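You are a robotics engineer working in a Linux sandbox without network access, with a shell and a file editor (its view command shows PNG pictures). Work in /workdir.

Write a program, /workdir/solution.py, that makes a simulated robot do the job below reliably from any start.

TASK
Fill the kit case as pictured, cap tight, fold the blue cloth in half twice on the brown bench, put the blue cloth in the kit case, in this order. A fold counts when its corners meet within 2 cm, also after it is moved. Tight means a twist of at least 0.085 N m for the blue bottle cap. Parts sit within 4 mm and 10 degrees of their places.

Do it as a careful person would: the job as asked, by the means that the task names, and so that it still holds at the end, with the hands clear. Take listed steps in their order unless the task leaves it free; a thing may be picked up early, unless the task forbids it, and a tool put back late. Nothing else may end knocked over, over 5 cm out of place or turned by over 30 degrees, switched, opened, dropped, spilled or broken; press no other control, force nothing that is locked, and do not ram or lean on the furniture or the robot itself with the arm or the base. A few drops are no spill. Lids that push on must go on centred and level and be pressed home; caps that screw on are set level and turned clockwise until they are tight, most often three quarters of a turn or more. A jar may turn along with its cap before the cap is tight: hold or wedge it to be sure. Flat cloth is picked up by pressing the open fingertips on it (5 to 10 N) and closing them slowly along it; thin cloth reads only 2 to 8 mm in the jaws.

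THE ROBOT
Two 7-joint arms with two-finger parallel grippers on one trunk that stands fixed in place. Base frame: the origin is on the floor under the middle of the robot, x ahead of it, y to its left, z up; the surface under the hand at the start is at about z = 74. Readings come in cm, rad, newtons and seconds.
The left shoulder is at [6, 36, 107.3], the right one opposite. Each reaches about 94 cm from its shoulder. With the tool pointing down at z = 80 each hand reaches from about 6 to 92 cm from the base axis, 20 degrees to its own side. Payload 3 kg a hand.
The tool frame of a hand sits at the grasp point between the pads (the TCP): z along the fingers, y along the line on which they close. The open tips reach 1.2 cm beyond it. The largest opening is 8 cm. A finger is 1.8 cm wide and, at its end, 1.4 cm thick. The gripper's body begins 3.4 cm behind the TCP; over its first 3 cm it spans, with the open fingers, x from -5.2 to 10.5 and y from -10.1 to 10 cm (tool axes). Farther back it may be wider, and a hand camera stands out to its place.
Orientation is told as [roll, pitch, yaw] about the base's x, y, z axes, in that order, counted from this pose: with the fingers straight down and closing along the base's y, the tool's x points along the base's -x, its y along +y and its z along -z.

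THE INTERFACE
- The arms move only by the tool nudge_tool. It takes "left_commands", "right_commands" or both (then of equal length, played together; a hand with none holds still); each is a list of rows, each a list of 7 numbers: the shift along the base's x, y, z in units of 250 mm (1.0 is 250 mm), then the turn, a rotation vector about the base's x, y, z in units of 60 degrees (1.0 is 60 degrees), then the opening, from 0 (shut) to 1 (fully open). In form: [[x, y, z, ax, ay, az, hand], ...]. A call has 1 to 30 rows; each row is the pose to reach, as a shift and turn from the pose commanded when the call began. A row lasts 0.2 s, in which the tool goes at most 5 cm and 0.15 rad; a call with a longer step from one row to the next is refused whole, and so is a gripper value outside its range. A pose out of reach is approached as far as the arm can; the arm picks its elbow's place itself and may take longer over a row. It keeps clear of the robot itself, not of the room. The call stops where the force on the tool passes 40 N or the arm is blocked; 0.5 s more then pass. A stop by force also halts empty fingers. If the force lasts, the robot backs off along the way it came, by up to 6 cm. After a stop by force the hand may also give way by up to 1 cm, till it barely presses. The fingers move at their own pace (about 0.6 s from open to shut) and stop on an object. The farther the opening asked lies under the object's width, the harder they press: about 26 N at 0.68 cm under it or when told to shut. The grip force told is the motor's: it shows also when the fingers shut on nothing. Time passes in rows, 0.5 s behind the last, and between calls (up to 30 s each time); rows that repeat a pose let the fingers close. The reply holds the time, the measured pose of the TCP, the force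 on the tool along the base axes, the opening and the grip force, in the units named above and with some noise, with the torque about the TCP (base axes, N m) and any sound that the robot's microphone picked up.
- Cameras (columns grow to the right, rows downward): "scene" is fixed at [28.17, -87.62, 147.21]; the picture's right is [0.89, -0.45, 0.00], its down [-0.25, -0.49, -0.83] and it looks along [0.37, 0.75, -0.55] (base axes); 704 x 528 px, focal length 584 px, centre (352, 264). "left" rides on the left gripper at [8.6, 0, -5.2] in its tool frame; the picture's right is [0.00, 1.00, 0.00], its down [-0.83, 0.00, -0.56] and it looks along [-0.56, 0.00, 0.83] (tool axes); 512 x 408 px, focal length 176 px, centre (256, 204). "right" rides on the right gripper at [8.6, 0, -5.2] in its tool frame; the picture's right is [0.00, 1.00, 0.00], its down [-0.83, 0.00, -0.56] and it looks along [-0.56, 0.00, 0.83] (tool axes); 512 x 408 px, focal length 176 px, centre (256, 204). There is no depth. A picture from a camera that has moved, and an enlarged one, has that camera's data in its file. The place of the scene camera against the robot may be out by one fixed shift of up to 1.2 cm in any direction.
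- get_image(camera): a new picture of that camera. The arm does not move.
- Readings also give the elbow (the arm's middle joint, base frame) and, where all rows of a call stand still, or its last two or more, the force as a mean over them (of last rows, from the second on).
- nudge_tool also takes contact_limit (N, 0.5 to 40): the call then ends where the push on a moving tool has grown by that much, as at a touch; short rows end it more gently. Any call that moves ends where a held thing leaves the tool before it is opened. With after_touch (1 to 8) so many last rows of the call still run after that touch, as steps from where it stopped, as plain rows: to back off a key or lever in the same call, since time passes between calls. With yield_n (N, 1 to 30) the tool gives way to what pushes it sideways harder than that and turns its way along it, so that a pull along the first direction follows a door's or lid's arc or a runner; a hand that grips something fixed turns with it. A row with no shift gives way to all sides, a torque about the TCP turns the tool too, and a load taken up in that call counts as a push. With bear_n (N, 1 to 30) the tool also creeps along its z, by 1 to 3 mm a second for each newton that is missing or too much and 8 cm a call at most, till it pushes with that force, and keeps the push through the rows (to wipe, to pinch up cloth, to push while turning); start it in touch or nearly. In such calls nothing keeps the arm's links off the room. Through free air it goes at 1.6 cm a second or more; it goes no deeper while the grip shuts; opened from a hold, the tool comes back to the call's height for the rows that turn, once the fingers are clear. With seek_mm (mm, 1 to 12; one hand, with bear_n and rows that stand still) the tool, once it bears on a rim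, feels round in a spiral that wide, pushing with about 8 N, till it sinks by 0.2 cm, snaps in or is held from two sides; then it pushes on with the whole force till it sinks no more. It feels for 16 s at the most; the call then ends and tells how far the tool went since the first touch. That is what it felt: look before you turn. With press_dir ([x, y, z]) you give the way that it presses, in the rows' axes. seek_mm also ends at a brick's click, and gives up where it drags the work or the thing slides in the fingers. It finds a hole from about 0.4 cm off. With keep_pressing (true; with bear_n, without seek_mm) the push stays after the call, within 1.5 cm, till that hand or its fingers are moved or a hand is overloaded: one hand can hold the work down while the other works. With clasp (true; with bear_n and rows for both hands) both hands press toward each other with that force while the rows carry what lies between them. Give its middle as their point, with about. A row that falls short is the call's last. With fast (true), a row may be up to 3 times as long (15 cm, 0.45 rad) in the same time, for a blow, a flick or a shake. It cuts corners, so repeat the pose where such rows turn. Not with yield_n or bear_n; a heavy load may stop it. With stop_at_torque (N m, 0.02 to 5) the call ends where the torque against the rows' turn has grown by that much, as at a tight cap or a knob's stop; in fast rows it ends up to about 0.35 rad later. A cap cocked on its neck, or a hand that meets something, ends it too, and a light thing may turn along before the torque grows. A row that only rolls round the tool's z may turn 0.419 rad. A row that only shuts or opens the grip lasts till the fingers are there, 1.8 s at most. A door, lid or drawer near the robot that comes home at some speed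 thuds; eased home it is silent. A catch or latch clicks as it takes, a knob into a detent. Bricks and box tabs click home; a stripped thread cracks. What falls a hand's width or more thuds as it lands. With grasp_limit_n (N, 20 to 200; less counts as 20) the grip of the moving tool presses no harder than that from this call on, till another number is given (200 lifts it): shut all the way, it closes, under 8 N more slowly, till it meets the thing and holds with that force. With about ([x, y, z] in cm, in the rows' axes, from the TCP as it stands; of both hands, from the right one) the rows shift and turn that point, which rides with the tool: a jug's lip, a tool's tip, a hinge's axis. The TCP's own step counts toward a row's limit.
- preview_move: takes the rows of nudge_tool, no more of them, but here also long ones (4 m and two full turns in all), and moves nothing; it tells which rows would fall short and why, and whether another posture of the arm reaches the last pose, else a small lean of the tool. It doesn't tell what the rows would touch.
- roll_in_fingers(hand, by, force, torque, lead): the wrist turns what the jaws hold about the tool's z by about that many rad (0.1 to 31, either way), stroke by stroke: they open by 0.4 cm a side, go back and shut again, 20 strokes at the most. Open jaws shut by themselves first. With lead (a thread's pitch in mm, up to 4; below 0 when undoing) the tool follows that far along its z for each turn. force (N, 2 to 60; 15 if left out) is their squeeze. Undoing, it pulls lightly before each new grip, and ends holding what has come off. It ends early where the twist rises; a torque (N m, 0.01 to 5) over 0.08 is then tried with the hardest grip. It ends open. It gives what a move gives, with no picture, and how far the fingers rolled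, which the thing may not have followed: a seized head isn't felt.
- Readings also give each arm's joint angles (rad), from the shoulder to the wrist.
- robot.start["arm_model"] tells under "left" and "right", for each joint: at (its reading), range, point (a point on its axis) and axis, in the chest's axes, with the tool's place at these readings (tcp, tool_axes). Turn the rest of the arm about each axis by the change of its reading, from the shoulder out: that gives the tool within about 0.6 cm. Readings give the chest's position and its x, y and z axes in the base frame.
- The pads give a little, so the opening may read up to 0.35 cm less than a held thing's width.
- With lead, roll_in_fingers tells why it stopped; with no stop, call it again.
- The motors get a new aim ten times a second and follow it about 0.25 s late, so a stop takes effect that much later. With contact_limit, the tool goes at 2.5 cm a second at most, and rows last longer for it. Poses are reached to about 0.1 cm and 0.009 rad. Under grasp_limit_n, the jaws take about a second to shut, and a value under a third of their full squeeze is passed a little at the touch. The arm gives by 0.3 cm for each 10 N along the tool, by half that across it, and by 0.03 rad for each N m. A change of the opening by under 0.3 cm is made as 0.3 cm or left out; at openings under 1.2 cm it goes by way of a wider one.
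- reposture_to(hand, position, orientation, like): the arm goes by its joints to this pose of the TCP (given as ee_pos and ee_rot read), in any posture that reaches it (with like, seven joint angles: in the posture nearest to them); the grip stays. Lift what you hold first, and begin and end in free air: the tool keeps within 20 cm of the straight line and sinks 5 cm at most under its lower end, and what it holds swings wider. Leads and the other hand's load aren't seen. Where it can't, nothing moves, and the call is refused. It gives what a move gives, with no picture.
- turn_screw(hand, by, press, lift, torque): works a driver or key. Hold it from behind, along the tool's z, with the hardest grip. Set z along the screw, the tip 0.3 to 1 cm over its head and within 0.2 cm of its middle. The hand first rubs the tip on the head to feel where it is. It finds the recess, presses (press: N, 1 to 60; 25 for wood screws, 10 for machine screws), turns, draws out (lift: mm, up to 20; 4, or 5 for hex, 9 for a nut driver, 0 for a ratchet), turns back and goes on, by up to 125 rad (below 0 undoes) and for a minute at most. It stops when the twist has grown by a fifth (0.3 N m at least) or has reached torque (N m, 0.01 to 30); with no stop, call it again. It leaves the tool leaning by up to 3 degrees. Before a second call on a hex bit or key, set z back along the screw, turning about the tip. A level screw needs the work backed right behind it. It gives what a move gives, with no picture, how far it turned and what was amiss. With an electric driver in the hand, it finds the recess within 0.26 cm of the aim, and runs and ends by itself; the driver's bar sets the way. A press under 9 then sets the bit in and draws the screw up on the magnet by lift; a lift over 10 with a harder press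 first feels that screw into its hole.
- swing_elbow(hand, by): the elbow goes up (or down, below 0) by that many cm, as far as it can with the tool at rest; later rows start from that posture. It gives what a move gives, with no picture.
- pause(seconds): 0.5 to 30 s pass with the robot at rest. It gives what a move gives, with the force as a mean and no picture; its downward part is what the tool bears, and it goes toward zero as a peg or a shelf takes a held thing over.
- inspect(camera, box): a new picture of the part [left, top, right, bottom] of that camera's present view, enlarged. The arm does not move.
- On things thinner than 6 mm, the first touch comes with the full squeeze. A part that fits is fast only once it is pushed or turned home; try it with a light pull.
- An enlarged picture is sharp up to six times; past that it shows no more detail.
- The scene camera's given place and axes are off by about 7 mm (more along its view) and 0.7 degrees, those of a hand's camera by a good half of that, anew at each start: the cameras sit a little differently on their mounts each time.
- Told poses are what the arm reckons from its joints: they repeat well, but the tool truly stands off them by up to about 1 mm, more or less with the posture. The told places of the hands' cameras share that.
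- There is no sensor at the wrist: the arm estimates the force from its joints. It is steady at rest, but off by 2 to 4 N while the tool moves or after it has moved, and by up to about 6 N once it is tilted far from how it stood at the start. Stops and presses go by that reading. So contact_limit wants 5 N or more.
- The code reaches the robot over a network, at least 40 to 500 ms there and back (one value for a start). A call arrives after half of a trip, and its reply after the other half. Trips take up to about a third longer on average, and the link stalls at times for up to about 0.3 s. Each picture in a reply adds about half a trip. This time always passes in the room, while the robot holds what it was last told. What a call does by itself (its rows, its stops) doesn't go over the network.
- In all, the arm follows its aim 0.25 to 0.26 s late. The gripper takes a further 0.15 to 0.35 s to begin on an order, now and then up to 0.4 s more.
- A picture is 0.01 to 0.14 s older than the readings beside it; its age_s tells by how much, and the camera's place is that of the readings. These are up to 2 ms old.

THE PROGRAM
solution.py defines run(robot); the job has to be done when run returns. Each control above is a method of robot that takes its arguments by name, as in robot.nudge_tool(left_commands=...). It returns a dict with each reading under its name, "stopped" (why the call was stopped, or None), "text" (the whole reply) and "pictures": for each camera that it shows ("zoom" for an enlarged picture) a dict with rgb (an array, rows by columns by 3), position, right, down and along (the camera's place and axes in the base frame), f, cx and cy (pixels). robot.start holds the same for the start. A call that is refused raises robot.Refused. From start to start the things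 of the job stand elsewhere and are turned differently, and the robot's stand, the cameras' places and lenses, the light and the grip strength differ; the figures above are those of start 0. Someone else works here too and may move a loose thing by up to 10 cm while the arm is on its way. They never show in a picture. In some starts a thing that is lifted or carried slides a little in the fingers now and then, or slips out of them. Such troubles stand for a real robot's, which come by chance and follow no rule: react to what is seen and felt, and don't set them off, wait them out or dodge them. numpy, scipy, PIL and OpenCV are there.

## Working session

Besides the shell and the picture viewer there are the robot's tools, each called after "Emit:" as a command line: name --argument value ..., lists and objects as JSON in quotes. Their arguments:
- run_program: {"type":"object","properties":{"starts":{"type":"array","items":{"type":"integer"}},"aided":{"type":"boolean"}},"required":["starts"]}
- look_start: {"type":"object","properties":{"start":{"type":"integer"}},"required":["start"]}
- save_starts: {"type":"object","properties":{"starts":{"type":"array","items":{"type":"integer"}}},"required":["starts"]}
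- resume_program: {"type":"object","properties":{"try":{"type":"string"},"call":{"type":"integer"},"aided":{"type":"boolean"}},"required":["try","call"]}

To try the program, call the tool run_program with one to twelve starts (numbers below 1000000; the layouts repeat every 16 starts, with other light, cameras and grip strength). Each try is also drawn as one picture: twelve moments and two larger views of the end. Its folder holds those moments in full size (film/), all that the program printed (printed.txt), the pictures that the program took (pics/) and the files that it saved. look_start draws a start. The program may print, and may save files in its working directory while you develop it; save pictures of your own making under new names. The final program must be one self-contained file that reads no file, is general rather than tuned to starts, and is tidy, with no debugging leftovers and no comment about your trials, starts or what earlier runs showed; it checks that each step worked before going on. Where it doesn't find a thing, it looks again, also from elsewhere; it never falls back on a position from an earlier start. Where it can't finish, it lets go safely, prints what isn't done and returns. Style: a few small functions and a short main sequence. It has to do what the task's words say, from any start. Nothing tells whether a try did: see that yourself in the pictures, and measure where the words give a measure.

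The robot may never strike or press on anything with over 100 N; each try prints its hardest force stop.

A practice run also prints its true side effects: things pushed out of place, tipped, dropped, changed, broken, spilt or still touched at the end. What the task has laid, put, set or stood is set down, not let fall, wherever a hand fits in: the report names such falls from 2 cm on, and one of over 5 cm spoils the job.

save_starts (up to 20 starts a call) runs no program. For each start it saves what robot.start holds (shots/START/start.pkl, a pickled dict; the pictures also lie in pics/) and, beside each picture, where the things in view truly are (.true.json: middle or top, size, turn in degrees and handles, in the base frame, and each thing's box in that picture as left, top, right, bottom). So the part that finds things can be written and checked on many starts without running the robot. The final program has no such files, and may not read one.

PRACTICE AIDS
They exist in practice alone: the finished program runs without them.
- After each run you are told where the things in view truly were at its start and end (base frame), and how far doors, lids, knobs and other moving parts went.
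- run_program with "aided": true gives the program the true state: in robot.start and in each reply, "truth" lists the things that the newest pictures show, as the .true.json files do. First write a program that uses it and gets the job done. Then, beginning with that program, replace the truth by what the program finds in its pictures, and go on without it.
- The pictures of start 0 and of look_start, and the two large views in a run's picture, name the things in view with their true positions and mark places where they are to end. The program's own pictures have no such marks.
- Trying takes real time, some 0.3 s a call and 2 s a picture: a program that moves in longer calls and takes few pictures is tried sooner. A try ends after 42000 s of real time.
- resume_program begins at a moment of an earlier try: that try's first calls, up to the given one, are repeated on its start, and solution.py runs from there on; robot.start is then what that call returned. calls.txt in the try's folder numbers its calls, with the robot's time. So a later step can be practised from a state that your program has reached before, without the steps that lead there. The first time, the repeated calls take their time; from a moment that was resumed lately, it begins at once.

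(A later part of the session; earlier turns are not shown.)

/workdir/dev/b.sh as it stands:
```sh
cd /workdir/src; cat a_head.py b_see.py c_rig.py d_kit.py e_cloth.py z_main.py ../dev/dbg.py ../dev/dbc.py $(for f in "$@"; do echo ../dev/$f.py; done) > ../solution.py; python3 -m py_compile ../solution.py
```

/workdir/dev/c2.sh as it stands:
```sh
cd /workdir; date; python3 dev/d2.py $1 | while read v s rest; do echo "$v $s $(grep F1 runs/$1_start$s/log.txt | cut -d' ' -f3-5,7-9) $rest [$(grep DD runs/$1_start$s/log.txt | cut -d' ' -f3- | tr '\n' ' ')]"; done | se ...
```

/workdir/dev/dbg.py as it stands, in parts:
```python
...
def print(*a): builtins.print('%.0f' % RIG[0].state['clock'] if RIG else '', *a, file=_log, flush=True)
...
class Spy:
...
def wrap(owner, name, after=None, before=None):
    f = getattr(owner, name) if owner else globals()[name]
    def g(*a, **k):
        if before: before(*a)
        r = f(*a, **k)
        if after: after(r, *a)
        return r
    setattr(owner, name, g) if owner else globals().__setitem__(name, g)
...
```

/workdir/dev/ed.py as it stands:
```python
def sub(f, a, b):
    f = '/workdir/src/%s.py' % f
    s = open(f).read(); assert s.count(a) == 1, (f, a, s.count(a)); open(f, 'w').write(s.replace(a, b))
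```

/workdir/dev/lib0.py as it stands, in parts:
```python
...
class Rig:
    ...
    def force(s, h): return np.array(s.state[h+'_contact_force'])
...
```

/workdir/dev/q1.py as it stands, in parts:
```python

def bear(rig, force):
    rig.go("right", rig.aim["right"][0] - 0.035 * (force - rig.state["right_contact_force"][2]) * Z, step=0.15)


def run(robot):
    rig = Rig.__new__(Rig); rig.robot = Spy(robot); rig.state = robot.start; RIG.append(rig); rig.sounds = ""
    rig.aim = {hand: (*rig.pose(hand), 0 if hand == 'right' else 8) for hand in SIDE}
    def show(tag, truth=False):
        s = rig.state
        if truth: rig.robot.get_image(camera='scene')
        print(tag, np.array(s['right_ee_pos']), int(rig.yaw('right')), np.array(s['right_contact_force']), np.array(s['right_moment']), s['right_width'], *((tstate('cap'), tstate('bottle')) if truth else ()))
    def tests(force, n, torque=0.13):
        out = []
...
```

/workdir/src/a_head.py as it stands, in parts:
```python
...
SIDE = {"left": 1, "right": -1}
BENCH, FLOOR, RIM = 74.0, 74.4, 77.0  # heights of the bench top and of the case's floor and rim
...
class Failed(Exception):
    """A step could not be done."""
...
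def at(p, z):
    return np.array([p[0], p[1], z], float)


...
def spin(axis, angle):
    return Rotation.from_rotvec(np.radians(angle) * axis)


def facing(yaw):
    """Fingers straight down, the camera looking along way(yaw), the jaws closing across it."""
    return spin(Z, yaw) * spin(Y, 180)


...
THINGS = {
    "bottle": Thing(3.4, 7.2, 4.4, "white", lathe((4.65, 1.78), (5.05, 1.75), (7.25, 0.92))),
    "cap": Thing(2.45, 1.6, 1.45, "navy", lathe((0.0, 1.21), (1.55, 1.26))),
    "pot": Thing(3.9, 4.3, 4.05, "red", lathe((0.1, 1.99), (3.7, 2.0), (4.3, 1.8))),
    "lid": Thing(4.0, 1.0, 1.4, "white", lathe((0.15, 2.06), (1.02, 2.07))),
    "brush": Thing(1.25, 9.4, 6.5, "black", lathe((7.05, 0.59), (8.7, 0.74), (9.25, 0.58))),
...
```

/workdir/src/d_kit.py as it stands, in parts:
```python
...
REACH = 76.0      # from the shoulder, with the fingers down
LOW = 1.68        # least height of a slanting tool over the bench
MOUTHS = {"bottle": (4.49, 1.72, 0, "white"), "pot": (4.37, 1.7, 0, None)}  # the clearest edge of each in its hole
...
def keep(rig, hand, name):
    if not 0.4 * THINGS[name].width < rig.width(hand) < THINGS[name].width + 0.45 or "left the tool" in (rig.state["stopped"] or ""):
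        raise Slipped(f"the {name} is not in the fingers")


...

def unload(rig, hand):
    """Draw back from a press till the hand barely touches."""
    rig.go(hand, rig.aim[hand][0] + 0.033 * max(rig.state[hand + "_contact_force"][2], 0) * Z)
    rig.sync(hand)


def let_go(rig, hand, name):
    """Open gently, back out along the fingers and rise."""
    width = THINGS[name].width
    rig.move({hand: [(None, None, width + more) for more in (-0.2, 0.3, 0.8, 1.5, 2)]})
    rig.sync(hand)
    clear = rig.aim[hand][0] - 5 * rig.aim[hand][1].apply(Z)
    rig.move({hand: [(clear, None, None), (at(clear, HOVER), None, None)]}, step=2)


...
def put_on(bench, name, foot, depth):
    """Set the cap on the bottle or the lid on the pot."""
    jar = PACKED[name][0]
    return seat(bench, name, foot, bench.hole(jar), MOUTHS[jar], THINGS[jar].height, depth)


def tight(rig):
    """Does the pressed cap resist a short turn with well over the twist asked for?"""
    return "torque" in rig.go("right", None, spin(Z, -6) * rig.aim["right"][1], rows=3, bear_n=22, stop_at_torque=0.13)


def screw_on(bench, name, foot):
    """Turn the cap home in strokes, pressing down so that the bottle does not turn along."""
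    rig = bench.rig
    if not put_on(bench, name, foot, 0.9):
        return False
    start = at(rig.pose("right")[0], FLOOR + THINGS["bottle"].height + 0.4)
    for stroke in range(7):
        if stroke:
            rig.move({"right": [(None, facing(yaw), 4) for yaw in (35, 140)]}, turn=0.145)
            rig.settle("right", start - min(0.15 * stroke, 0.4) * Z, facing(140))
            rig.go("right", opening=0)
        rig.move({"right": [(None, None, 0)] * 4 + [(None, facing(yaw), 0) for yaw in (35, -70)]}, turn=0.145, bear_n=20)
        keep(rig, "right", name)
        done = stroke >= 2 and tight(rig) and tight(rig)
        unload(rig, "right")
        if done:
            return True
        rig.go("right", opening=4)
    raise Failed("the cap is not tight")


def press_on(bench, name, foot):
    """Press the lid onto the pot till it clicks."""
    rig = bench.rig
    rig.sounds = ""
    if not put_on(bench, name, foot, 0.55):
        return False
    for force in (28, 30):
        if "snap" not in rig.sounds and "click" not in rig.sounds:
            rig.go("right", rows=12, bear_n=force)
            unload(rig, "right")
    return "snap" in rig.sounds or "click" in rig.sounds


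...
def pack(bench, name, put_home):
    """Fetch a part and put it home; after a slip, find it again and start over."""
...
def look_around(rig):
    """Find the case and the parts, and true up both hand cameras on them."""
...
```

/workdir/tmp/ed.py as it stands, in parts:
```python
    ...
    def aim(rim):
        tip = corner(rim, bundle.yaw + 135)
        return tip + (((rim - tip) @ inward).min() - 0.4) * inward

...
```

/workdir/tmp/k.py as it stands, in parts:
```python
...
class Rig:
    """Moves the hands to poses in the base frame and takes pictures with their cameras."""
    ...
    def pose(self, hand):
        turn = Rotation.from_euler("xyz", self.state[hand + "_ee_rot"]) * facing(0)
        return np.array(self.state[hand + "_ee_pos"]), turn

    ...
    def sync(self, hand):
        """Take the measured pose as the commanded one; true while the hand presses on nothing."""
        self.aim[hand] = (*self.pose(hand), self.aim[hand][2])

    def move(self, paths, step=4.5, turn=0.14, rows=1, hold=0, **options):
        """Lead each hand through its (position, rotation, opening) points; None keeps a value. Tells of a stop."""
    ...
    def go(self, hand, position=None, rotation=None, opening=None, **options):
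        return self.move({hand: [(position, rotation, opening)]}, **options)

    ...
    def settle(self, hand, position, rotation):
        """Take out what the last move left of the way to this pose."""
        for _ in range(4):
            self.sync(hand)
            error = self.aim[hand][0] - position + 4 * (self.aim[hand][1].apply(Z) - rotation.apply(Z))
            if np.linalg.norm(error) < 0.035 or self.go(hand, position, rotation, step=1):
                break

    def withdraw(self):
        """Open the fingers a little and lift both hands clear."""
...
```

```bash
cd /workdir && cat > dev/q2.py <<'EOF'
exec(open('dev/ed.py').read())
s = open('src/d_kit.py').read()
a, b = s.index('def tight(rig):'), s.index('def press_on(')
sub('d_kit', s[a:b], '''def turn_cap(rig):
    """Turn the cap as far as the wrist goes, pressing down so that the bottle holds; gives how far it sinks."""
    bear(rig, 20)
    pressed, before = rig.aim["right"][0], rig.pose("right")[0][2]
    rig.move({"right": [(pressed - lead * Z, facing(yaw), 0) for lead, yaw in ((0.1, 35), (0.2, -70))]}, turn=0.145)
    keep(rig, "right", "cap")
    sunk = before - rig.pose("right")[0][2]
    unload(rig)
    return sunk


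def tight(rig):
    """Does the pressed cap resist a short turn with well over the twist asked for?"""
    bear(rig, 22)
    stopped = rig.go("right", None, spin(Z, -6) * rig.aim["right"][1], rows=3, stop_at_torque=0.13)
    unload(rig)
    return "torque" in stopped


def screw_on(bench, name, foot):
    """Turn the cap in strokes till it sinks no more and is tight."""
    rig = bench.rig
    if not put_on(bench, name, foot, 0.9):
        return False
    start = at(rig.pose("right")[0], FLOOR + THINGS["bottle"].height + 0.4)
    for stroke in range(8):
        if stroke:
            rig.go("right", opening=4)
            rig.move({"right": [(None, facing(yaw), 4) for yaw in (35, 140)]}, turn=0.145)
            rig.settle("right", start - min(0.15 * stroke, 0.35) * Z, facing(140))
            rig.go("right", opening=0)
        if turn_cap(rig) < 0.08 and stroke >= 2 and tight(rig):
            return True
    raise Failed("the cap is not tight")


''')
a, b = s.index('def unload('), s.index('def let_go(')
sub('d_kit', s[a:b], '''def bear(rig, force):
    """Have the right hand, which is in touch, press down with about this force."""
    rig.go("right", rig.aim["right"][0] + GIVE * (max(rig.state["right_contact_force"][2], 0) - force) * Z, step=0.15)


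def unload(rig):
    """Draw back from a press till the right hand barely touches."""
    bear(rig, 0)
    rig.sync("right")


''')
sub('d_kit', '            unload(rig, "right")\n', '            unload(rig)\n')
sub('d_kit', 'LOW = 1.68 ', 'GIVE = 0.035      # of the arm along the tool, for each newton\nLOW = 1.68 ')
EOF
python3 dev/q2.py; grep -n "unload" src/*.py dev/dbg.py dev/dbc.py; cat > dev/q3.py <<'EOF'

SINK = []; FZ = []
wrap(None, 'unload', None, lambda rig: FZ.append(int(rig.state['right_contact_force'][2])))
def _tc(r, rig):
    if TRUTH: rig.robot.get_image(camera='scene')
    SINK.append('%.2f' % r + (' (%d)' % ((TRUTH['cap']['yaw'] - TRUTH['bottle']['yaw']) % 360) if TRUTH else ''))
wrap(None, 'turn_cap', _tc)
wrap(None, 'screw_on', lambda r, b, *a: print('SCREW', r, SINK, FZ, b.rig.pose('right')[0]), lambda *a: (SINK.clear(), FZ.clear()))


def run(robot):
    rig = Rig(robot)
    try:
        bench = look_around(rig)
        pack(bench, 'bottle', insert); pack(bench, 'cap', screw_on); print('KIT DONE')
    except (Failed, robot.Refused) as e: print('FAILED', e)
    rig.withdraw()
EOF
sh dev/b.sh q3
```

```text
src/d_kit.py:244:def unload(rig):
src/d_kit.py:372:    unload(rig)
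src/d_kit.py:380:    unload(rig)
src/d_kit.py:410:            unload(rig)
```

Emit:
run_program --starts '[48,49,50,51,52,53,54,55,56,57,58,399]' --aided true

```text
start 48: the program ran to its end; ended at 312 s after 158 calls; force stops 0; side effects: none; picture: runs/215_start48/film.png
truly, at the start (base frame, cm): silver dip bottle middle [71.6, 45.4, 77.6], turned 162.0 degrees; red polish pot middle [42.6, 40.7, 76.1], turned 57.0 degrees; round brush middle [70.7, 36.8, 79.2], turned 89.0 degrees; blue bottle cap middle [42.3, 31.1, 74.8], turned 29.0 degrees; white pot lid middle [52.6, 33.1, 74.5], turned 79.0 degrees; blue cloth middle [51.8, 6.5, 74.0], its own corners [[35.5, 21.6, 74.1], [36.8, -8.7, 74.1], [67.1, -8.0, 74.1], [65.9, 22.2, 74.1]], 100% lying open; brown bench top [64.0, 8.0, 74.0], turned -90.0 degrees; kit case top [46.0, -22.0, 74.4], turned -90.0 degrees; care kit leaflet middle [84.4, -3.9, 87.3], turned -85.0 degrees; brush block middle [70.7, 36.8, 75.2], turned -91.0 degrees; kit case middle [49.0, -22.0, 75.5], turned -90.0 degrees
truly, at the end (base frame, cm): silver dip bottle middle [59.6, -15.4, 78.0], turned -10.0 degrees; red polish pot middle [42.6, 40.7, 76.1], turned 57.0 degrees; round brush middle [70.7, 36.8, 79.2], turned 89.0 degrees; blue bottle cap middle [59.6, -15.4, 81.1], turned -83.0 degrees; white pot lid middle [52.6, 33.1, 74.5], turned 79.0 degrees; blue cloth middle [51.8, 6.5, 74.0], its own corners [[35.5, 21.6, 74.1], [36.8, -8.7, 74.1], [67.1, -8.0, 74.1], [65.9, 22.2, 74.1]], 100% lying open; brown bench top [64.0, 8.0, 74.0], turned -90.0 degrees; kit case top [46.0, -22.0, 74.4], turned -90.0 degrees; kit case middle [49.0, -22.0, 75.5], turned -90.0 degrees; care kit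 leaflet middle [84.4, -3.9, 87.3], turned -85.0 degrees; brush block middle [70.7, 36.8, 75.2], turned -91.0 degrees

start 49: the program ran to its end; ended at 244 s after 146 calls; force stops 0; side effects: none; picture: runs/215_start49/film.png
truly, at the start (base frame, cm): silver dip bottle middle [55.4, 30.1, 77.6], turned 78.0 degrees; red polish pot middle [65.5, 22.0, 76.1], turned 85.0 degrees; round brush middle [71.9, 18.4, 79.2], turned 70.0 degrees; blue bottle cap middle [52.2, 22.5, 74.8], turned 43.0 degrees; white pot lid middle [76.3, 31.2, 74.5], turned -166.0 degrees; blue cloth middle [60.6, -1.2, 74.0], its own corners [[44.3, 13.9, 74.1], [45.5, -16.3, 74.1], [75.9, -15.7, 74.1], [74.7, 14.5, 74.1]], 100% lying open; brown bench top [79.0, -2.0, 74.0], turned -90.0 degrees; kit case top [61.0, -32.0, 74.4], turned -90.0 degrees; kit case middle [64.0, -32.0, 75.5], turned -90.0 degrees; brush block middle [71.9, 18.4, 75.2], turned -110.0 degrees
truly, at the end (base frame, cm): silver dip bottle middle [74.6, -25.6, 78.0], turned -161.0 degrees; red polish pot middle [65.5, 22.0, 76.1], turned 85.0 degrees; round brush middle [71.9, 18.4, 79.2], turned 70.0 degrees; blue bottle cap middle [74.6, -25.6, 81.1], turned 20.0 degrees; white pot lid middle [76.3, 31.2, 74.5], turned -166.0 degrees; blue cloth middle [60.6, -1.2, 74.0], its own corners [[44.3, 13.9, 74.1], [45.5, -16.3, 74.1], [75.9, -15.7, 74.1], [74.7, 14.5, 74.1]], 100% lying open; brown bench top [79.0, -2.0, 74.0], turned -90.0 degrees; kit case top [61.1, -32.0, 74.4], turned -90.0 degrees; kit case middle [64.1, -32.0, 75.5], turned -90.0 degrees; care kit leaflet middle [99.2, -2.7, 87.3], turned -89.0 degrees

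start 50: the program ran to its end; ended at 241 s after 137 calls; force stops 0; side effects: none; picture: runs/215_start50/film.png
truly, at the start (base frame, cm): silver dip bottle middle [42.5, 35.9, 77.6], turned 15.0 degrees; red polish pot middle [39.1, 20.5, 76.1], turned -105.0 degrees; round brush middle [58.3, 29.7, 79.2], turned 72.0 degrees; blue bottle cap middle [45.2, 17.8, 74.8], turned 147.0 degrees; white pot lid middle [51.2, 25.2, 74.5], turned -174.0 degrees; blue cloth middle [47.2, -3.1, 74.0], its own corners [[30.1, 11.1, 74.1], [33.0, -19.0, 74.1], [63.3, -16.7, 74.1], [60.4, 13.4, 74.1]], 100% lying open; brown bench top [59.0, -2.0, 74.0], turned -90.0 degrees; kit case top [41.0, -32.0, 74.4], turned -90.0 degrees; brush block middle [58.3, 29.7, 75.2], turned -108.0 degrees; kit case middle [44.0, -32.0, 75.5], turned -90.0 degrees; care kit leaflet middle [77.0, 8.0, 87.3], turned -101.0 degrees
truly, at the end (base frame, cm): silver dip bottle middle [54.6, -25.4, 78.0], turned 115.0 degrees; red polish pot middle [39.1, 20.5, 76.1], turned -105.0 degrees; round brush middle [58.3, 29.7, 79.2], turned 72.0 degrees; blue bottle cap middle [54.6, -25.4, 81.1], turned 16.0 degrees; white pot lid middle [51.2, 25.2, 74.5], turned -174.0 degrees; blue cloth middle [47.2, -3.1, 74.0], its own corners [[30.1, 11.1, 74.1], [33.0, -19.0, 74.1], [63.3, -16.7, 74.1], [60.4, 13.4, 74.1]], 100% lying open; brown bench top [59.0, -2.0, 74.0], turned -90.0 degrees; kit case top [41.0, -32.0, 74.4], turned -90.0 degrees; kit case middle [44.0, -32.0, 75.5], turned -90.0 degrees; brush block middle [58.3, 29.7, 75.2], turned -108.0 degrees; care kit leaflet middle [77.0, 8.0, 87.3], turned -101.0 degrees

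start 51: the program ran to its end; ended at 333 s after 146 calls; force stops 0; side effects: none; picture: runs/215_start51/film.png
truly, at the start (base frame, cm): silver dip bottle middle [39.7, 26.0, 77.6], turned 147.0 degrees; red polish pot middle [69.7, 16.2, 76.2], turned 85.0 degrees; round brush middle [51.9, 34.2, 79.2], turned 119.0 degrees; blue bottle cap middle [64.9, 40.7, 74.8], turned 70.0 degrees; white pot lid middle [40.7, 39.1, 74.5], turned 68.0 degrees; blue cloth middle [57.2, 5.3, 74.0], its own corners [[40.7, 20.2, 74.1], [42.4, -10.1, 74.1], [72.7, -9.0, 74.1], [71.1, 21.2, 74.1]], 100% lying open; brown bench top [64.0, 3.0, 74.0], turned -90.0 degrees; care kit leaflet middle [83.7, -9.0, 87.3], turned -94.0 degrees; kit case middle [49.0, -27.0, 75.5], turned -90.0 degrees; brush block middle [51.9, 34.2, 75.2], turned -61.0 degrees
truly, at the end (base frame, cm): silver dip bottle middle [59.5, -20.4, 78.0], turned -98.0 degrees; red polish pot middle [69.7, 16.2, 76.2], turned 85.0 degrees; round brush middle [51.9, 34.2, 79.2], turned 119.0 degrees; blue bottle cap middle [59.5, -20.4, 81.1], turned -10.0 degrees; white pot lid middle [40.7, 39.1, 74.5], turned 68.0 degrees; blue cloth middle [57.2, 5.3, 74.0], its own corners [[40.7, 20.2, 74.1], [42.4, -10.1, 74.1], [72.7, -9.0, 74.1], [71.1, 21.2, 74.1]], 100% lying open; brown bench top [64.0, 3.0, 74.0], turned -90.0 degrees; kit case top [46.1, -27.0, 74.4], turned -90.0 degrees; kit case middle [49.1, -27.0, 75.5], turned -90.0 degrees; care kit leaflet middle [83.7, -9.0, 87.3], turned -94.0 degrees; brush block middle [51.9, 34.2, 75.2], turned -61.0 degrees

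start 52: the program ran to its end; ended at 283 s after 163 calls; force stops 0; side effects: none; picture: runs/215_start52/film.png
truly, at the start (base frame, cm): silver dip bottle middle [42.5, 38.1, 77.6], turned -62.0 degrees; red polish pot middle [51.6, 26.2, 76.1], turned -141.0 degrees; round brush middle [58.8, 34.0, 79.2], turned 97.0 degrees; blue bottle cap middle [57.8, 27.0, 74.8], turned -94.0 degrees; white pot lid middle [41.2, 30.8, 74.5], turned 141.0 degrees; blue cloth middle [49.1, 2.2, 74.0], its own corners [[33.4, 17.9, 74.1], [33.5, -12.3, 74.1], [63.8, -12.9, 74.1], [63.8, 17.4, 74.1]], 100% lying open; brown bench top [64.0, 3.0, 74.0], turned -90.0 degrees; kit case top [46.0, -27.0, 74.4], turned -90.0 degrees; brush block middle [58.8, 34.0, 75.2], turned -83.0 degrees; kit case middle [49.0, -27.0, 75.5], turned -90.0 degrees; care kit leaflet middle [85.4, 14.3, 87.3], turned -95.0 degrees
truly, at the end (base frame, cm): silver dip bottle middle [59.6, -20.3, 78.0], turned 33.0 degrees; red polish pot middle [51.6, 26.2, 76.1], turned -141.0 degrees; round brush middle [58.8, 34.0, 79.2], turned 97.0 degrees; blue bottle cap middle [59.6, -20.3, 81.0], turned -122.0 degrees; white pot lid middle [41.2, 30.8, 74.5], turned 141.0 degrees; blue cloth middle [49.1, 2.2, 74.0], its own corners [[33.4, 17.9, 74.1], [33.5, -12.3, 74.1], [63.8, -12.9, 74.1], [63.8, 17.4, 74.1]], 100% lying open; brown bench top [64.0, 3.0, 74.0], turned -90.0 degrees; kit case top [46.1, -26.9, 74.4], turned -90.0 degrees; kit case middle [49.1, -26.9, 75.5], turned -90.0 degrees; brush block middle [58.8, 34.0, 75.2], turned -83.0 degrees

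start 53: the program ran to its end; ended at 402 s after 186 calls; force stops 0; side effects: none; picture: runs/215_start53/film.png
truly, at the start (base frame, cm): silver dip bottle middle [51.9, 21.6, 77.6], turned 180.0 degrees; red polish pot middle [71.7, 29.1, 76.1], turned -112.0 degrees; round brush middle [54.9, 28.2, 79.2], turned 83.0 degrees; blue bottle cap middle [68.2, 20.0, 74.8], turned -161.0 degrees; white pot lid middle [49.5, 36.3, 74.5], turned -71.0 degrees; blue cloth middle [60.0, -1.9, 74.0], its own corners [[43.7, 13.2, 74.1], [45.0, -17.1, 74.1], [75.3, -16.3, 74.1], [74.1, 13.9, 74.1]], 100% lying open; brown bench top [69.0, -2.0, 74.0], turned -90.0 degrees; kit case top [51.0, -32.0, 74.4], turned -90.0 degrees; brush block middle [54.9, 28.2, 75.2], turned -97.0 degrees; kit case middle [54.0, -32.0, 75.5], turned -90.0 degrees; care kit leaflet middle [88.3, 3.5, 87.3], turned -96.0 degrees
truly, at the end (base frame, cm): silver dip bottle middle [64.5, -25.4, 78.0], turned -54.0 degrees; red polish pot middle [71.7, 29.1, 76.1], turned -112.0 degrees; round brush middle [54.9, 28.2, 79.2], turned 83.0 degrees; blue bottle cap middle [64.5, -25.4, 81.0], turned 108.0 degrees; white pot lid middle [49.5, 36.3, 74.5], turned -71.0 degrees; blue cloth middle [60.0, -1.9, 74.0], its own corners [[43.7, 13.2, 74.1], [45.0, -17.1, 74.1], [75.3, -16.3, 74.1], [74.1, 13.9, 74.1]], 100% lying open; brown bench top [69.0, -2.0, 74.0], turned -90.0 degrees; kit case top [51.1, -31.9, 74.4], turned -90.0 degrees; kit case middle [54.1, -31.9, 75.5], turned -90.0 degrees; care kit leaflet middle [88.3, 3.5, 87.3], turned -96.0 degrees; brush block middle [54.9, 28.2, 75.2], turned -97.0 degrees

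start 54: the program ran to its end; ended at 219 s after 125 calls; force stops 0; side effects: none; picture: runs/215_start54/film.png
truly, at the start (base frame, cm): silver dip bottle middle [42.4, 17.3, 77.6], turned 95.0 degrees; red polish pot middle [47.6, 25.9, 76.1], turned 19.0 degrees; round brush middle [65.8, 28.8, 79.2], turned 113.0 degrees; blue bottle cap middle [33.7, 19.5, 74.8], turned 112.0 degrees; white pot lid middle [74.7, 17.6, 74.5], turned -156.0 degrees; blue cloth middle [42.4, -1.1, 74.0], its own corners [[26.3, 14.2, 74.1], [27.2, -16.0, 74.1], [57.5, -15.8, 74.1], [56.7, 14.5, 74.1]], 100% lying open; brown bench top [59.0, -2.0, 74.0], turned -90.0 degrees; kit case top [41.0, -32.0, 74.4], turned -90.0 degrees; brush block middle [65.8, 28.8, 75.2], turned -67.0 degrees; care kit leaflet middle [77.3, -9.7, 87.3], turned -85.0 degrees; kit case middle [44.0, -32.0, 75.5], turned -90.0 degrees
truly, at the end (base frame, cm): silver dip bottle middle [54.5, -25.5, 78.0], turned -142.0 degrees; red polish pot middle [47.6, 25.9, 76.1], turned 19.0 degrees; round brush middle [65.8, 28.8, 79.2], turned 113.0 degrees; blue bottle cap middle [54.5, -25.5, 81.0], turned 44.0 degrees; white pot lid middle [74.7, 17.6, 74.5], turned -156.0 degrees; blue cloth middle [42.4, -1.1, 74.0], its own corners [[26.3, 14.2, 74.1], [27.2, -16.0, 74.1], [57.5, -15.8, 74.1], [56.7, 14.5, 74.1]], 100% lying open; brown bench top [59.0, -2.0, 74.0], turned -90.0 degrees; kit case top [41.1, -32.0, 74.4], turned -90.0 degrees; kit case middle [44.1, -32.0, 75.5], turned -90.0 degrees; care kit leaflet middle [77.3, -9.7, 87.3], turned -85.0 degrees; brush block middle [65.8, 28.8, 75.2], turned -67.0 degrees

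start 55: the program ran to its end; ended at 364 s after 204 calls; force stops 0; side effects: none; picture: runs/215_start55/film.png
truly, at the start (base frame, cm): silver dip bottle middle [37.9, 48.3, 77.6], turned 138.0 degrees; red polish pot middle [33.7, 35.4, 76.1], turned 39.0 degrees; round brush middle [59.0, 23.6, 79.2], turned 81.0 degrees; blue bottle cap middle [48.4, 21.5, 74.8], turned -63.0 degrees; white pot lid middle [31.5, 24.7, 74.5], turned -101.0 degrees; blue cloth middle [36.0, 3.5, 74.0], its own corners [[19.8, 18.6, 74.1], [20.9, -11.6, 74.1], [51.3, -11.0, 74.1], [50.1, 19.2, 74.1]], 100% lying open; brown bench top [54.0, 3.0, 74.0], turned -90.0 degrees; kit case top [36.0, -27.0, 74.4], turned -90.0 degrees; care kit leaflet middle [76.8, -5.4, 87.3], turned -91.0 degrees; brush block middle [59.0, 23.6, 75.2], turned -99.0 degrees; kit case middle [39.0, -27.0, 75.5], turned -90.0 degrees
truly, at the end (base frame, cm): silver dip bottle middle [49.6, -20.5, 78.0], turned -160.0 degrees; red polish pot middle [33.7, 35.4, 76.1], turned 39.0 degrees; round brush middle [59.0, 23.6, 79.2], turned 81.0 degrees; blue bottle cap middle [49.6, -20.5, 81.0], turned -103.0 degrees; white pot lid middle [31.5, 24.7, 74.5], turned -101.0 degrees; blue cloth middle [36.0, 3.5, 74.0], its own corners [[19.8, 18.6, 74.1], [20.9, -11.6, 74.1], [51.3, -11.0, 74.1], [50.1, 19.2, 74.1]], 100% lying open; brown bench top [54.0, 3.0, 74.0], turned -90.0 degrees; kit case top [36.0, -27.0, 74.4], turned -90.0 degrees; kit case middle [39.0, -27.1, 75.5], turned -90.0 degrees; care kit leaflet middle [76.8, -5.4, 87.3], turned -91.0 degrees

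start 56: the program ran to its end; ended at 263 s after 144 calls; force stops 1, the hardest at 40 N; side effects: none; picture: runs/215_start56/film.png
truly, at the start (base frame, cm): silver dip bottle middle [47.5, 26.4, 77.6], turned -97.0 degrees; red polish pot middle [53.3, 19.0, 76.1], turned 121.0 degrees; round brush middle [74.3, 18.1, 79.2], turned 71.0 degrees; blue bottle cap middle [42.1, 16.7, 74.8], turned 82.0 degrees; white pot lid middle [69.8, 35.3, 74.5], turned 95.0 degrees; blue cloth middle [56.9, -2.9, 74.0], its own corners [[41.0, 12.6, 74.1], [41.5, -17.7, 74.1], [71.9, -17.8, 74.1], [71.4, 12.5, 74.1]], 100% lying open; brown bench top [69.0, -2.0, 74.0], turned -90.0 degrees; kit case top [51.0, -32.0, 74.4], turned -90.0 degrees; kit case middle [54.0, -32.0, 75.5], turned -90.0 degrees; care kit leaflet middle [87.7, -13.6, 87.3], turned -102.0 degrees; brush block middle [74.3, 18.1, 75.2], turned -109.0 degrees
truly, at the end (base frame, cm): silver dip bottle middle [64.5, -25.4, 78.0], turned 13.0 degrees; red polish pot middle [53.3, 19.0, 76.1], turned 121.0 degrees; round brush middle [74.3, 18.1, 79.2], turned 71.0 degrees; blue bottle cap middle [64.5, -25.4, 81.1], turned 52.0 degrees; white pot lid middle [69.8, 35.3, 74.5], turned 95.0 degrees; blue cloth middle [56.9, -2.9, 74.0], its own corners [[41.0, 12.6, 74.1], [41.5, -17.7, 74.1], [71.9, -17.8, 74.1], [71.4, 12.5, 74.1]], 100% lying open; brown bench top [69.0, -2.0, 74.0], turned -90.0 degrees; kit case top [51.1, -32.0, 74.4], turned -90.0 degrees; kit case middle [54.1, -32.0, 75.5], turned -90.0 degrees; care kit leaflet middle [87.7, -13.6, 87.3], turned -102.0 degrees

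start 57: the program ran to its end; ended at 295 s after 152 calls; force stops 0; side effects: none; picture: runs/215_start57/film.png
truly, at the start (base frame, cm): silver dip bottle middle [47.3, 23.5, 77.6], turned 160.0 degrees; red polish pot middle [38.3, 24.5, 76.1], turned -163.0 degrees; round brush middle [71.7, 18.7, 79.2], turned 104.0 degrees; blue bottle cap middle [56.7, 24.3, 74.8], turned -17.0 degrees; white pot lid middle [64.1, 21.4, 74.5], turned -71.0 degrees; blue cloth middle [57.1, -3.5, 74.0], its own corners [[39.9, 10.6, 74.1], [43.0, -19.5, 74.1], [73.3, -17.0, 74.1], [70.2, 13.1, 74.1]], 100% lying open; brown bench top [69.0, -2.0, 74.0], turned -90.0 degrees; kit case top [51.0, -32.0, 74.4], turned -90.0 degrees; kit case middle [54.0, -32.0, 75.5], turned -90.0 degrees; brush block middle [71.7, 18.7, 75.2], turned -76.0 degrees; care kit leaflet middle [88.0, 1.0, 87.3], turned -89.0 degrees
truly, at the end (base frame, cm): silver dip bottle middle [64.6, -25.4, 78.0], turned -44.0 degrees; red polish pot middle [38.3, 24.5, 76.1], turned -163.0 degrees; round brush middle [71.7, 18.7, 79.2], turned 104.0 degrees; blue bottle cap middle [64.6, -25.4, 81.0], turned -96.0 degrees; white pot lid middle [64.1, 21.4, 74.5], turned -71.0 degrees; blue cloth middle [57.1, -3.5, 74.0], its own corners [[39.9, 10.6, 74.1], [43.0, -19.5, 74.1], [73.3, -17.0, 74.1], [70.2, 13.1, 74.1]], 100% lying open; brown bench top [69.0, -2.0, 74.0], turned -90.0 degrees; kit case top [51.1, -32.0, 74.4], turned -90.0 degrees; kit case middle [54.1, -32.0, 75.5], turned -90.0 degrees; care kit leaflet middle [88.0, 1.0, 87.3], turned -89.0 degrees

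start 58: the program ran to its end; ended at 305 s after 164 calls; force stops 0; side effects: none; picture: runs/215_start58/film.png
truly, at the start (base frame, cm): silver dip bottle middle [39.0, 36.8, 77.6], turned -144.0 degrees; red polish pot middle [48.9, 32.5, 76.1], turned -74.0 degrees; round brush middle [51.5, 39.3, 79.2], turned 96.0 degrees; blue bottle cap middle [42.9, 53.5, 74.8], turned 52.0 degrees; white pot lid middle [35.7, 28.7, 74.5], turned -115.0 degrees; blue cloth middle [53.0, 6.7, 74.0], its own corners [[36.9, 22.0, 74.1], [37.7, -8.2, 74.1], [68.1, -8.0, 74.1], [67.3, 22.2, 74.1]], 100% lying open; brown bench top [64.0, 8.0, 74.0], turned -90.0 degrees; kit case top [46.0, -22.0, 74.4], turned -90.0 degrees; brush block middle [51.5, 39.3, 75.2], turned -84.0 degrees; kit case middle [49.0, -22.0, 75.5], turned -90.0 degrees; care kit leaflet middle [82.1, 19.6, 87.3], turned -103.0 degrees
truly, at the end (base frame, cm): silver dip bottle middle [59.6, -15.4, 78.0], turned -73.0 degrees; red polish pot middle [48.9, 32.5, 76.1], turned -74.0 degrees; round brush middle [51.5, 39.3, 79.2], turned 96.0 degrees; blue bottle cap middle [59.6, -15.4, 81.1], turned -59.0 degrees; white pot lid middle [35.7, 28.7, 74.5], turned -115.0 degrees; blue cloth middle [53.0, 6.7, 74.0], its own corners [[36.9, 22.0, 74.1], [37.7, -8.2, 74.1], [68.1, -8.0, 74.1], [67.3, 22.2, 74.1]], 100% lying open; brown bench top [64.0, 8.0, 74.0], turned -90.0 degrees; kit case middle [49.1, -22.0, 75.5], turned -90.0 degrees; brush block middle [51.5, 39.3, 75.2], turned -84.0 degrees; care kit leaflet middle [82.1, 19.6, 87.3], turned -103.0 degrees

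start 399: the program ran to its end; ended at 285 s after 151 calls; force stops 0; side effects: none; picture: runs/215_start399/film.png
truly, at the start (base frame, cm): silver dip bottle middle [58.3, 35.1, 77.6], turned 6.0 degrees; red polish pot middle [40.8, 33.1, 76.1], turned 111.0 degrees; round brush middle [58.0, 19.9, 79.2], turned 88.0 degrees; blue bottle cap middle [33.4, 16.9, 74.8], turned -130.0 degrees; white pot lid middle [25.6, 20.6, 74.5], turned 136.0 degrees; blue cloth middle [41.8, -2.0, 74.0], its own corners [[24.9, 12.4, 74.1], [27.4, -17.7, 74.1], [57.7, -15.8, 74.1], [55.2, 14.3, 74.1]], 100% lying open; brown bench top [54.0, -2.0, 74.0], turned -90.0 degrees; kit case top [36.0, -32.0, 74.4], turned -90.0 degrees; care kit leaflet middle [73.2, -14.8, 87.3], turned -95.0 degrees; brush block middle [58.0, 19.9, 75.2], turned -92.0 degrees; kit case middle [39.0, -32.0, 75.5], turned -90.0 degrees
truly, at the end (base frame, cm): silver dip bottle middle [49.5, -25.5, 78.0], turned 106.0 degrees; red polish pot middle [40.8, 33.1, 76.1], turned 111.0 degrees; round brush middle [58.0, 19.9, 79.2], turned 88.0 degrees; blue bottle cap middle [49.5, -25.5, 81.0], turned 136.0 degrees; white pot lid middle [25.6, 20.6, 74.5], turned 136.0 degrees; blue cloth middle [41.8, -2.0, 74.0], its own corners [[24.9, 12.4, 74.1], [27.4, -17.7, 74.1], [57.7, -15.8, 74.1], [55.2, 14.3, 74.1]], 100% lying open; brown bench top [54.0, -2.0, 74.0], turned -90.0 degrees; kit case top [36.0, -32.0, 74.4], turned -90.0 degrees; kit case middle [39.0, -32.0, 75.5], turned -90.0 degrees; care kit leaflet middle [73.2, -14.8, 87.3], turned -95.0 degrees
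```

```bash
cd /workdir && grep -H -E "SCREW|tight|STOP|FAILED" runs/215_*/log.txt | sed 's/runs.215_start//; s/.log.txt//' | cut -c1-200
```

```text
399:276 SCREW True ['0.19 (53)', '0.25 (203)', '0.17 (30)', '0.04 (31)'] [16, 13, 16, 17, 0] [ 49.6  -25.44  81.57]
48:304 SCREW True ['0.15 (303)', '0.17 (96)', '0.14 (287)', '0.00 (287)'] [13, 10, 13, 13, 0] [ 59.51 -15.41  81.59]
49:237 SCREW True ['0.15 (202)', '0.24 (357)', '0.16 (195)', '0.02 (182)'] [12, 12, 12, 13, 2] [ 74.69 -25.35  81.58]
50:234 SCREW True ['0.14 (277)', '0.23 (69)', '0.16 (262)', '0.06 (261)'] [13, 12, 13, 16, 0] [ 54.66 -25.47  81.56]
51:323 SCREW True ['0.15 (109)', '0.12 (263)', '0.15 (87)', '0.00 (88)'] [13, 13, 14, 15, 0] [ 59.69 -20.46  81.53]
52:276 SCREW True ['0.16 (227)', '0.18 (17)', '0.19 (212)', '0.05 (205)'] [13, 14, 15, 15, 0] [ 59.6  -20.4   81.59]
53:98 STOP #45 stopped in row 5 (right hand): the held thing left the tool; the commanded pose is now the measured one
53:392 SCREW True ['0.17 (182)', '0.17 (332)', '0.16 (161)', '0.08 (161)'] [15, 14, 14, 18, 3] [ 64.67 -25.35  81.63]
54:212 SCREW True ['0.11 (207)', '0.16 (359)', '0.15 (187)', '0.02 (187)'] [16, 16, 14, 20, 2] [ 54.62 -25.47  81.53]
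55:67 STOP #40 stopped in row 11 (left hand): the held thing left the tool; the commanded pose is now the measured one
55:357 SCREW True ['0.19 (79)', '0.20 (230)', '0.15 (56)', '0.03 (57)'] [17, 14, 16, 18, 0] [ 49.62 -20.58  81.54]
56:256 SCREW True ['0.14 (58)', '0.18 (208)', '0.11 (43)', '0.05 (38)'] [15, 15, 14, 16, 1] [ 64.67 -25.46  81.54]
56:256 STOP #141 stopped in row 3 (right hand): the force on the tool passed its limit at 40 N (the readings are from after the stop); the commande
57:288 SCREW True ['0.17 (329)', '0.18 (120)', '0.14 (307)', '0.03 (308)'] [16, 10, 13, 15, 3] [ 64.66 -25.51  81.58]
58:159 STOP #87 stopped in row 25 (left hand): the held thing left the tool; the commanded pose is now the measured one
58:298 SCREW True ['0.20 (32)', '0.17 (183)', '0.13 (14)', '0.00 (14)'] [15, 17, 13, 13, 1] [ 59.63 -15.45  81.58]
```

```bash
cd /workdir && for f in runs/*/log.txt; do awk -v f=$f '/seat cap True|SEAT cap True/{t=$1; on=1} /locate.*pot/{on=0} on && /STOP.*passed its limit/{match($0,/row [0-9]+/); r=substr($0,RSTART,RLENGTH); match($0,/at [0-9]+ N/); print f, "dt", $1-t, $3, r, substr($0,RSTART,RLENGTH)}' $f; done | sed 's/runs.//; s/.log.txt//'; grep -l -E "(seat|SEAT) cap True" runs/*/log.txt | wc -l; tail -8 runs/215_start56/calls.txt; tail -4 runs/215_start56/log.txt; ls runs/215_start56/film
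```

```text
071_start258 dt 36 #114 row 11 at 40 N
193_start350 dt 20 #105 row 21 at 40 N
194_start353 dt 46 #139 row 2 at 47 N
194_start357 dt 44 #138 row 7 at 40 N
215_start56 dt 79 #141 row 3 at 40 N
126
137 252.0 s get_image
138 253.9 s nudge_tool
139 255.3 s nudge_tool
140 256.2 s nudge_tool
141 257.4 s nudge_tool
142 259.1 s nudge_tool
143 262.2 s nudge_tool
144 262.4 s inspect
177   seat cap True 3 [83.03 83.02 82.14] [0.06 0.02] 1.16
256 SCREW True ['0.14 (58)', '0.18 (208)', '0.11 (43)', '0.05 (38)'] [15, 15, 14, 16, 1] [ 64.67 -25.46  81.54]
256 STOP #141 stopped in row 3 (right hand): the force on the tool passed its limit at 40 N (the readings are from after the stop); the commande
262 KIT DONE
00_0s.png
01_20s.png
02_40s.png
03_61s.png
04_82s.png
05_101s.png
06_124s.png
07_154s.png
08_184s.png
09_206s.png
10_230s.png
11_263s.png
```

```bash
cd /workdir && cat > solution.py <<'EOF'
def run(robot):
    def show(r): print(" | ".join(l.replace("right_", "")[:150] for l in r["text"].splitlines() if not l.startswith("left") and any(k in l for k in ("ee_", "stop", "contact", "moment", "width", "finger_f", "heard", "reach"))))
    show(robot.start); print(robot.start["right_joint angles"])
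    show(robot.nudge_tool(right_commands=[[0, 0, 0, 0, 0, 0, (2.45 + m) / 8] for m in (-0.2, 0.3, 0.8, 1.5, 2)]))
    for _ in range(3):
        show(robot.nudge_tool(right_commands=[[0, 0, 0, 0, 0, 0, 0]]))
        if not _: robot.inspect(camera="right", box=[176, 140, 336, 268])
        show(robot.nudge_tool(right_commands=[[0, 0, 0, 0, 0, 0, (2.45 + m) / 8] for m in (-0.2, 0.3, 0.8, 1.5, 2)]))
EOF
```

```text
(no output)
```

Emit:
resume_program --try "215_start56" --call 140

```text
start 56: the program ran to its end; ended at 268 s after 8 calls; force stops 1, the hardest at 40 N; side effects: none; picture: runs/216_start56/film.png
truly, at the start (base frame, cm): silver dip bottle middle [47.5, 26.4, 77.6], turned -97.0 degrees; red polish pot middle [53.3, 19.0, 76.1], turned 121.0 degrees; round brush middle [74.3, 18.1, 79.2], turned 71.0 degrees; blue bottle cap middle [42.1, 16.7, 74.8], turned 82.0 degrees; white pot lid middle [69.8, 35.3, 74.5], turned 95.0 degrees; blue cloth middle [56.9, -2.9, 74.0], its own corners [[41.0, 12.6, 74.1], [41.5, -17.7, 74.1], [71.9, -17.8, 74.1], [71.4, 12.5, 74.1]], 100% lying open; brown bench top [69.0, -2.0, 74.0], turned -90.0 degrees; kit case top [51.0, -32.0, 74.4], turned -90.0 degrees; kit case middle [54.0, -32.0, 75.5], turned -90.0 degrees; care kit leaflet middle [87.7, -13.6, 87.3], turned -102.0 degrees; brush block middle [74.3, 18.1, 75.2], turned -109.0 degrees
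truly, at the end (base frame, cm): silver dip bottle middle [64.5, -25.5, 78.0], turned 11.0 degrees; red polish pot middle [53.3, 19.0, 76.1], turned 121.0 degrees; round brush middle [74.3, 18.1, 79.2], turned 71.0 degrees; blue bottle cap middle [64.5, -25.5, 81.1], turned 53.0 degrees; white pot lid middle [69.8, 35.3, 74.5], turned 95.0 degrees; blue cloth middle [56.9, -2.9, 74.0], its own corners [[41.0, 12.6, 74.1], [41.5, -17.7, 74.1], [71.9, -17.8, 74.1], [71.4, 12.5, 74.1]], 100% lying open; brown bench top [69.0, -2.0, 74.0], turned -90.0 degrees; kit case top [51.2, -31.9, 74.4], turned -90.0 degrees; kit case middle [54.2, -32.0, 75.5], turned -90.0 degrees; care kit leaflet middle [87.7, -13.6, 87.3], turned -102.0 degrees
ee_pos: [64.67, -25.47, 81.55] | ee_rot: [-0.002, 0.0, -1.288] | contact_force: [0.0, -1.6, 0.4] | moment: [0.21, 0.13, 0.0] | width: 2.38 | finger_force: 43.3
[0.188, 0.538, -0.012, 2.037, 0.012, 0.569, 1.457]
ee_pos: [64.67, -25.46, 81.55] | ee_rot: [-0.002, 0.0, -1.288] | contact_force: [-0.6, -1.8, -0.5] | moment: [0.42, 0.0, 0.06] | width: 2.78 | finger_force: 0.0 | stops so far: 1, the hardest at 40 N | stopped in row 3 (right hand): the force on the tool passed its limit at 40 N (the readings are from after the stop); the commanded pose is now the me
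ee_pos: [64.67, -25.47, 81.54] | ee_rot: [-0.002, 0.0, -1.288] | contact_force: [-0.7, -2.0, -0.3] | moment: [0.45, -0.07, 0.05] | width: 2.38 | finger_force: 41.8 | stops so far: 1, the hardest at 40 N
ee_pos: [64.64, -25.47, 81.58] | ee_rot: [-0.003, 0.002, -1.288] | contact_force: [-0.9, -2.2, -0.7] | moment: [0.57, -0.05, 0.07] | width: 4.5 | finger_force: 0.0 | stops so far: 1, the hardest at 40 N
ee_pos: [64.63, -25.48, 81.55] | ee_rot: [-0.003, 0.002, -1.288] | contact_force: [-0.8, -1.9, -0.9] | moment: [0.61, -0.1, 0.03] | width: 2.4 | finger_force: 42.8 | stops so far: 1, the hardest at 40 N
ee_pos: [64.64, -25.47, 81.57] | ee_rot: [-0.005, 0.002, -1.288] | contact_force: [-0.3, -1.8, -0.7] | moment: [0.28, 0.05, 0.04] | width: 4.42 | finger_force: 0.2 | stops so far: 1, the hardest at 40 N
ee_pos: [64.64, -25.47, 81.55] | ee_rot: [-0.005, 0.002, -1.288] | contact_force: [-0.3, -1.7, -0.6] | moment: [0.25, 0.05, 0.04] | width: 2.38 | finger_force: 42.8 | stops so far: 1, the hardest at 40 N
ee_pos: [64.64, -25.46, 81.55] | ee_rot: [-0.005, 0.002, -1.288] | contact_force: [-0.2, -1.9, -0.8] | moment: [0.3, 0.06, -0.01] | width: 4.42 | finger_force: 0.1 | stops so far: 1, the hardest at 40 N
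```

Emit:
resume_program --try "215_start56" --call 141

```text
start 56: the program ran to its end; ended at 270 s after 8 calls; force stops 1, the hardest at 40 N; side effects: none; picture: runs/217_start56/film.png
truly, at the start (base frame, cm): silver dip bottle middle [47.5, 26.4, 77.6], turned -97.0 degrees; red polish pot middle [53.3, 19.0, 76.1], turned 121.0 degrees; round brush middle [74.3, 18.1, 79.2], turned 71.0 degrees; blue bottle cap middle [42.1, 16.7, 74.8], turned 82.0 degrees; white pot lid middle [69.8, 35.3, 74.5], turned 95.0 degrees; blue cloth middle [56.9, -2.9, 74.0], its own corners [[41.0, 12.6, 74.1], [41.5, -17.7, 74.1], [71.9, -17.8, 74.1], [71.4, 12.5, 74.1]], 100% lying open; brown bench top [69.0, -2.0, 74.0], turned -90.0 degrees; kit case top [51.0, -32.0, 74.4], turned -90.0 degrees; kit case middle [54.0, -32.0, 75.5], turned -90.0 degrees; care kit leaflet middle [87.7, -13.6, 87.3], turned -102.0 degrees; brush block middle [74.3, 18.1, 75.2], turned -109.0 degrees
truly, at the end (base frame, cm): silver dip bottle middle [64.6, -25.5, 78.0], turned 13.0 degrees; red polish pot middle [53.3, 19.0, 76.1], turned 121.0 degrees; round brush middle [74.3, 18.1, 79.2], turned 71.0 degrees; blue bottle cap middle [64.6, -25.5, 81.1], turned 53.0 degrees; white pot lid middle [69.8, 35.3, 74.5], turned 95.0 degrees; blue cloth middle [56.9, -2.9, 74.0], its own corners [[41.0, 12.6, 74.1], [41.5, -17.7, 74.1], [71.9, -17.8, 74.1], [71.4, 12.5, 74.1]], 100% lying open; brown bench top [69.0, -2.0, 74.0], turned -90.0 degrees; kit case top [51.1, -32.0, 74.4], turned -90.0 degrees; kit case middle [54.1, -32.0, 75.5], turned -90.0 degrees; care kit leaflet middle [87.7, -13.6, 87.3], turned -102.0 degrees
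ee_pos: [64.68, -25.46, 81.56] | ee_rot: [-0.002, 0.0, -1.288] | contact_force: [-0.6, -1.8, -0.5] | moment: [0.42, 0.0, 0.06] | width: 2.78 | finger_force: 0.1 | stops so far: 1, the hardest at 40 N | stopped in row 3 (right hand): the force on the tool passed its limit at 40 N (the readings are from after the stop); the commanded pose is now the me
[0.188, 0.538, -0.012, 2.037, 0.012, 0.569, 1.457]
ee_pos: [64.68, -25.47, 81.55] | ee_rot: [-0.002, 0.0, -1.288] | contact_force: [-0.6, -2.0, -0.4] | moment: [0.46, -0.05, 0.05] | width: 4.43 | finger_force: 0.0 | stops so far: 1, the hardest at 40 N
ee_pos: [64.68, -25.47, 81.55] | ee_rot: [-0.003, 0.0, -1.288] | contact_force: [-0.7, -1.8, -0.3] | moment: [0.43, -0.05, 0.05] | width: 2.38 | finger_force: 43.1 | stops so far: 1, the hardest at 40 N
ee_pos: [64.68, -25.47, 81.55] | ee_rot: [-0.003, 0.0, -1.288] | contact_force: [-0.7, -2.0, -0.4] | moment: [0.46, -0.06, 0.06] | width: 4.5 | finger_force: 0.0 | stops so far: 1, the hardest at 40 N
ee_pos: [64.68, -25.47, 81.55] | ee_rot: [-0.002, 0.0, -1.288] | contact_force: [-0.5, -1.9, -0.4] | moment: [0.45, -0.06, 0.06] | width: 2.38 | finger_force: 42.7 | stops so far: 1, the hardest at 40 N
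ee_pos: [64.67, -25.46, 81.55] | ee_rot: [-0.002, 0.0, -1.288] | contact_force: [-0.7, -2.0, -0.3] | moment: [0.46, -0.06, 0.06] | width: 4.45 | finger_force: 0.1 | stops so far: 1, the hardest at 40 N
ee_pos: [64.68, -25.46, 81.55] | ee_rot: [-0.002, 0.0, -1.288] | contact_force: [-0.6, -1.9, -0.4] | moment: [0.46, -0.06, 0.06] | width: 2.38 | finger_force: 42.6 | stops so far: 1, the hardest at 40 N
ee_pos: [64.67, -25.46, 81.55] | ee_rot: [-0.002, 0.0, -1.288] | contact_force: [-0.6, -2.0, -0.4] | moment: [0.46, -0.05, 0.06] | width: 4.5 | finger_force: 0.0 | stops so far: 1, the hardest at 40 N
```

```bash
cd /workdir && cat > dev/q1.py <<'EOF'


def run(robot):
    rig = Rig.__new__(Rig); rig.robot = Spy(robot); rig.state = robot.start; RIG.append(rig); rig.sounds = ""
    rig.aim = {hand: (*rig.pose(hand), 0 if hand == 'right' else 8) for hand in SIDE}
    start = rig.pose("right")[0] - 0.1 * X
    for grip, z in ((0, 81.65), (2.1, 81.65), (0, 81.95), (2.1, 81.95)):
        out = []
        for stroke in range(7):
            if rig.go("right", opening=4): out.append('OPEN')
            rig.move({"right": [(None, facing(yaw), 4) for yaw in (35, 140)]}, turn=0.145)
            rig.settle("right", at(start, z), facing(140))
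            if rig.go("right", opening=grip): out.append('SHUT')
            bear(rig, 20)
            pressed = rig.aim["right"][0]; z0 = rig.pose('right')[0][2]
            st = rig.move({"right": [(pressed - lead * Z, facing(yaw), grip) for lead, yaw in ((0.1, 35), (0.2, -70))]}, turn=0.145, contact_limit=9)
            out.append(st[15:17] + st[-60:-50] * 0 + ('F' if 'passed' in st else '') if st else '-(%d %.2f)' % (rig.state['right_contact_force'][2], z0 - rig.pose('right')[0][2]))
            unload(rig)
        rig.robot.get_image(camera='scene')
        print(grip, z, rig.state['right_finger_force'], out, (TRUTH['cap']['yaw'] - TRUTH['bottle']['yaw']) % 360)
EOF
sh dev/b.sh q1
```

```text
(no output)
```

Emit:
resume_program --try "215_start56" --call 140 --aided true

```text
start 56: the program ran to its end; ended at 857 s after 273 calls; force stops 0; side effects: kit cap is still touched; picture: runs/218_start56/film.png
truly, at the start (base frame, cm): silver dip bottle middle [47.5, 26.4, 77.6], turned -97.0 degrees; red polish pot middle [53.3, 19.0, 76.1], turned 121.0 degrees; round brush middle [74.3, 18.1, 79.2], turned 71.0 degrees; blue bottle cap middle [42.1, 16.7, 74.8], turned 82.0 degrees; white pot lid middle [69.8, 35.3, 74.5], turned 95.0 degrees; blue cloth middle [56.9, -2.9, 74.0], its own corners [[41.0, 12.6, 74.1], [41.5, -17.7, 74.1], [71.9, -17.8, 74.1], [71.4, 12.5, 74.1]], 100% lying open; brown bench top [69.0, -2.0, 74.0], turned -90.0 degrees; kit case top [51.0, -32.0, 74.4], turned -90.0 degrees; kit case middle [54.0, -32.0, 75.5], turned -90.0 degrees; care kit leaflet middle [87.7, -13.6, 87.3], turned -102.0 degrees; brush block middle [74.3, 18.1, 75.2], turned -109.0 degrees
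truly, at the end (base frame, cm): silver dip bottle middle [64.8, -25.4, 78.0], turned -67.0 degrees; red polish pot middle [53.3, 19.0, 76.1], turned 121.0 degrees; round brush middle [74.3, 18.1, 79.2], turned 71.0 degrees; blue bottle cap middle [64.8, -25.4, 81.1], turned -22.0 degrees; white pot lid middle [69.8, 35.3, 74.5], turned 95.0 degrees; blue cloth middle [56.9, -2.9, 74.0], its own corners [[41.0, 12.6, 74.1], [41.5, -17.7, 74.1], [71.9, -17.8, 74.1], [71.4, 12.5, 74.1]], 100% lying open; brown bench top [69.0, -2.0, 74.0], turned -90.0 degrees; kit case top [51.2, -31.9, 74.4], turned -90.0 degrees; kit case middle [54.2, -31.9, 75.5], turned -90.0 degrees; care kit leaflet middle [87.7, -13.6, 87.3], turned -102.0 degrees
```

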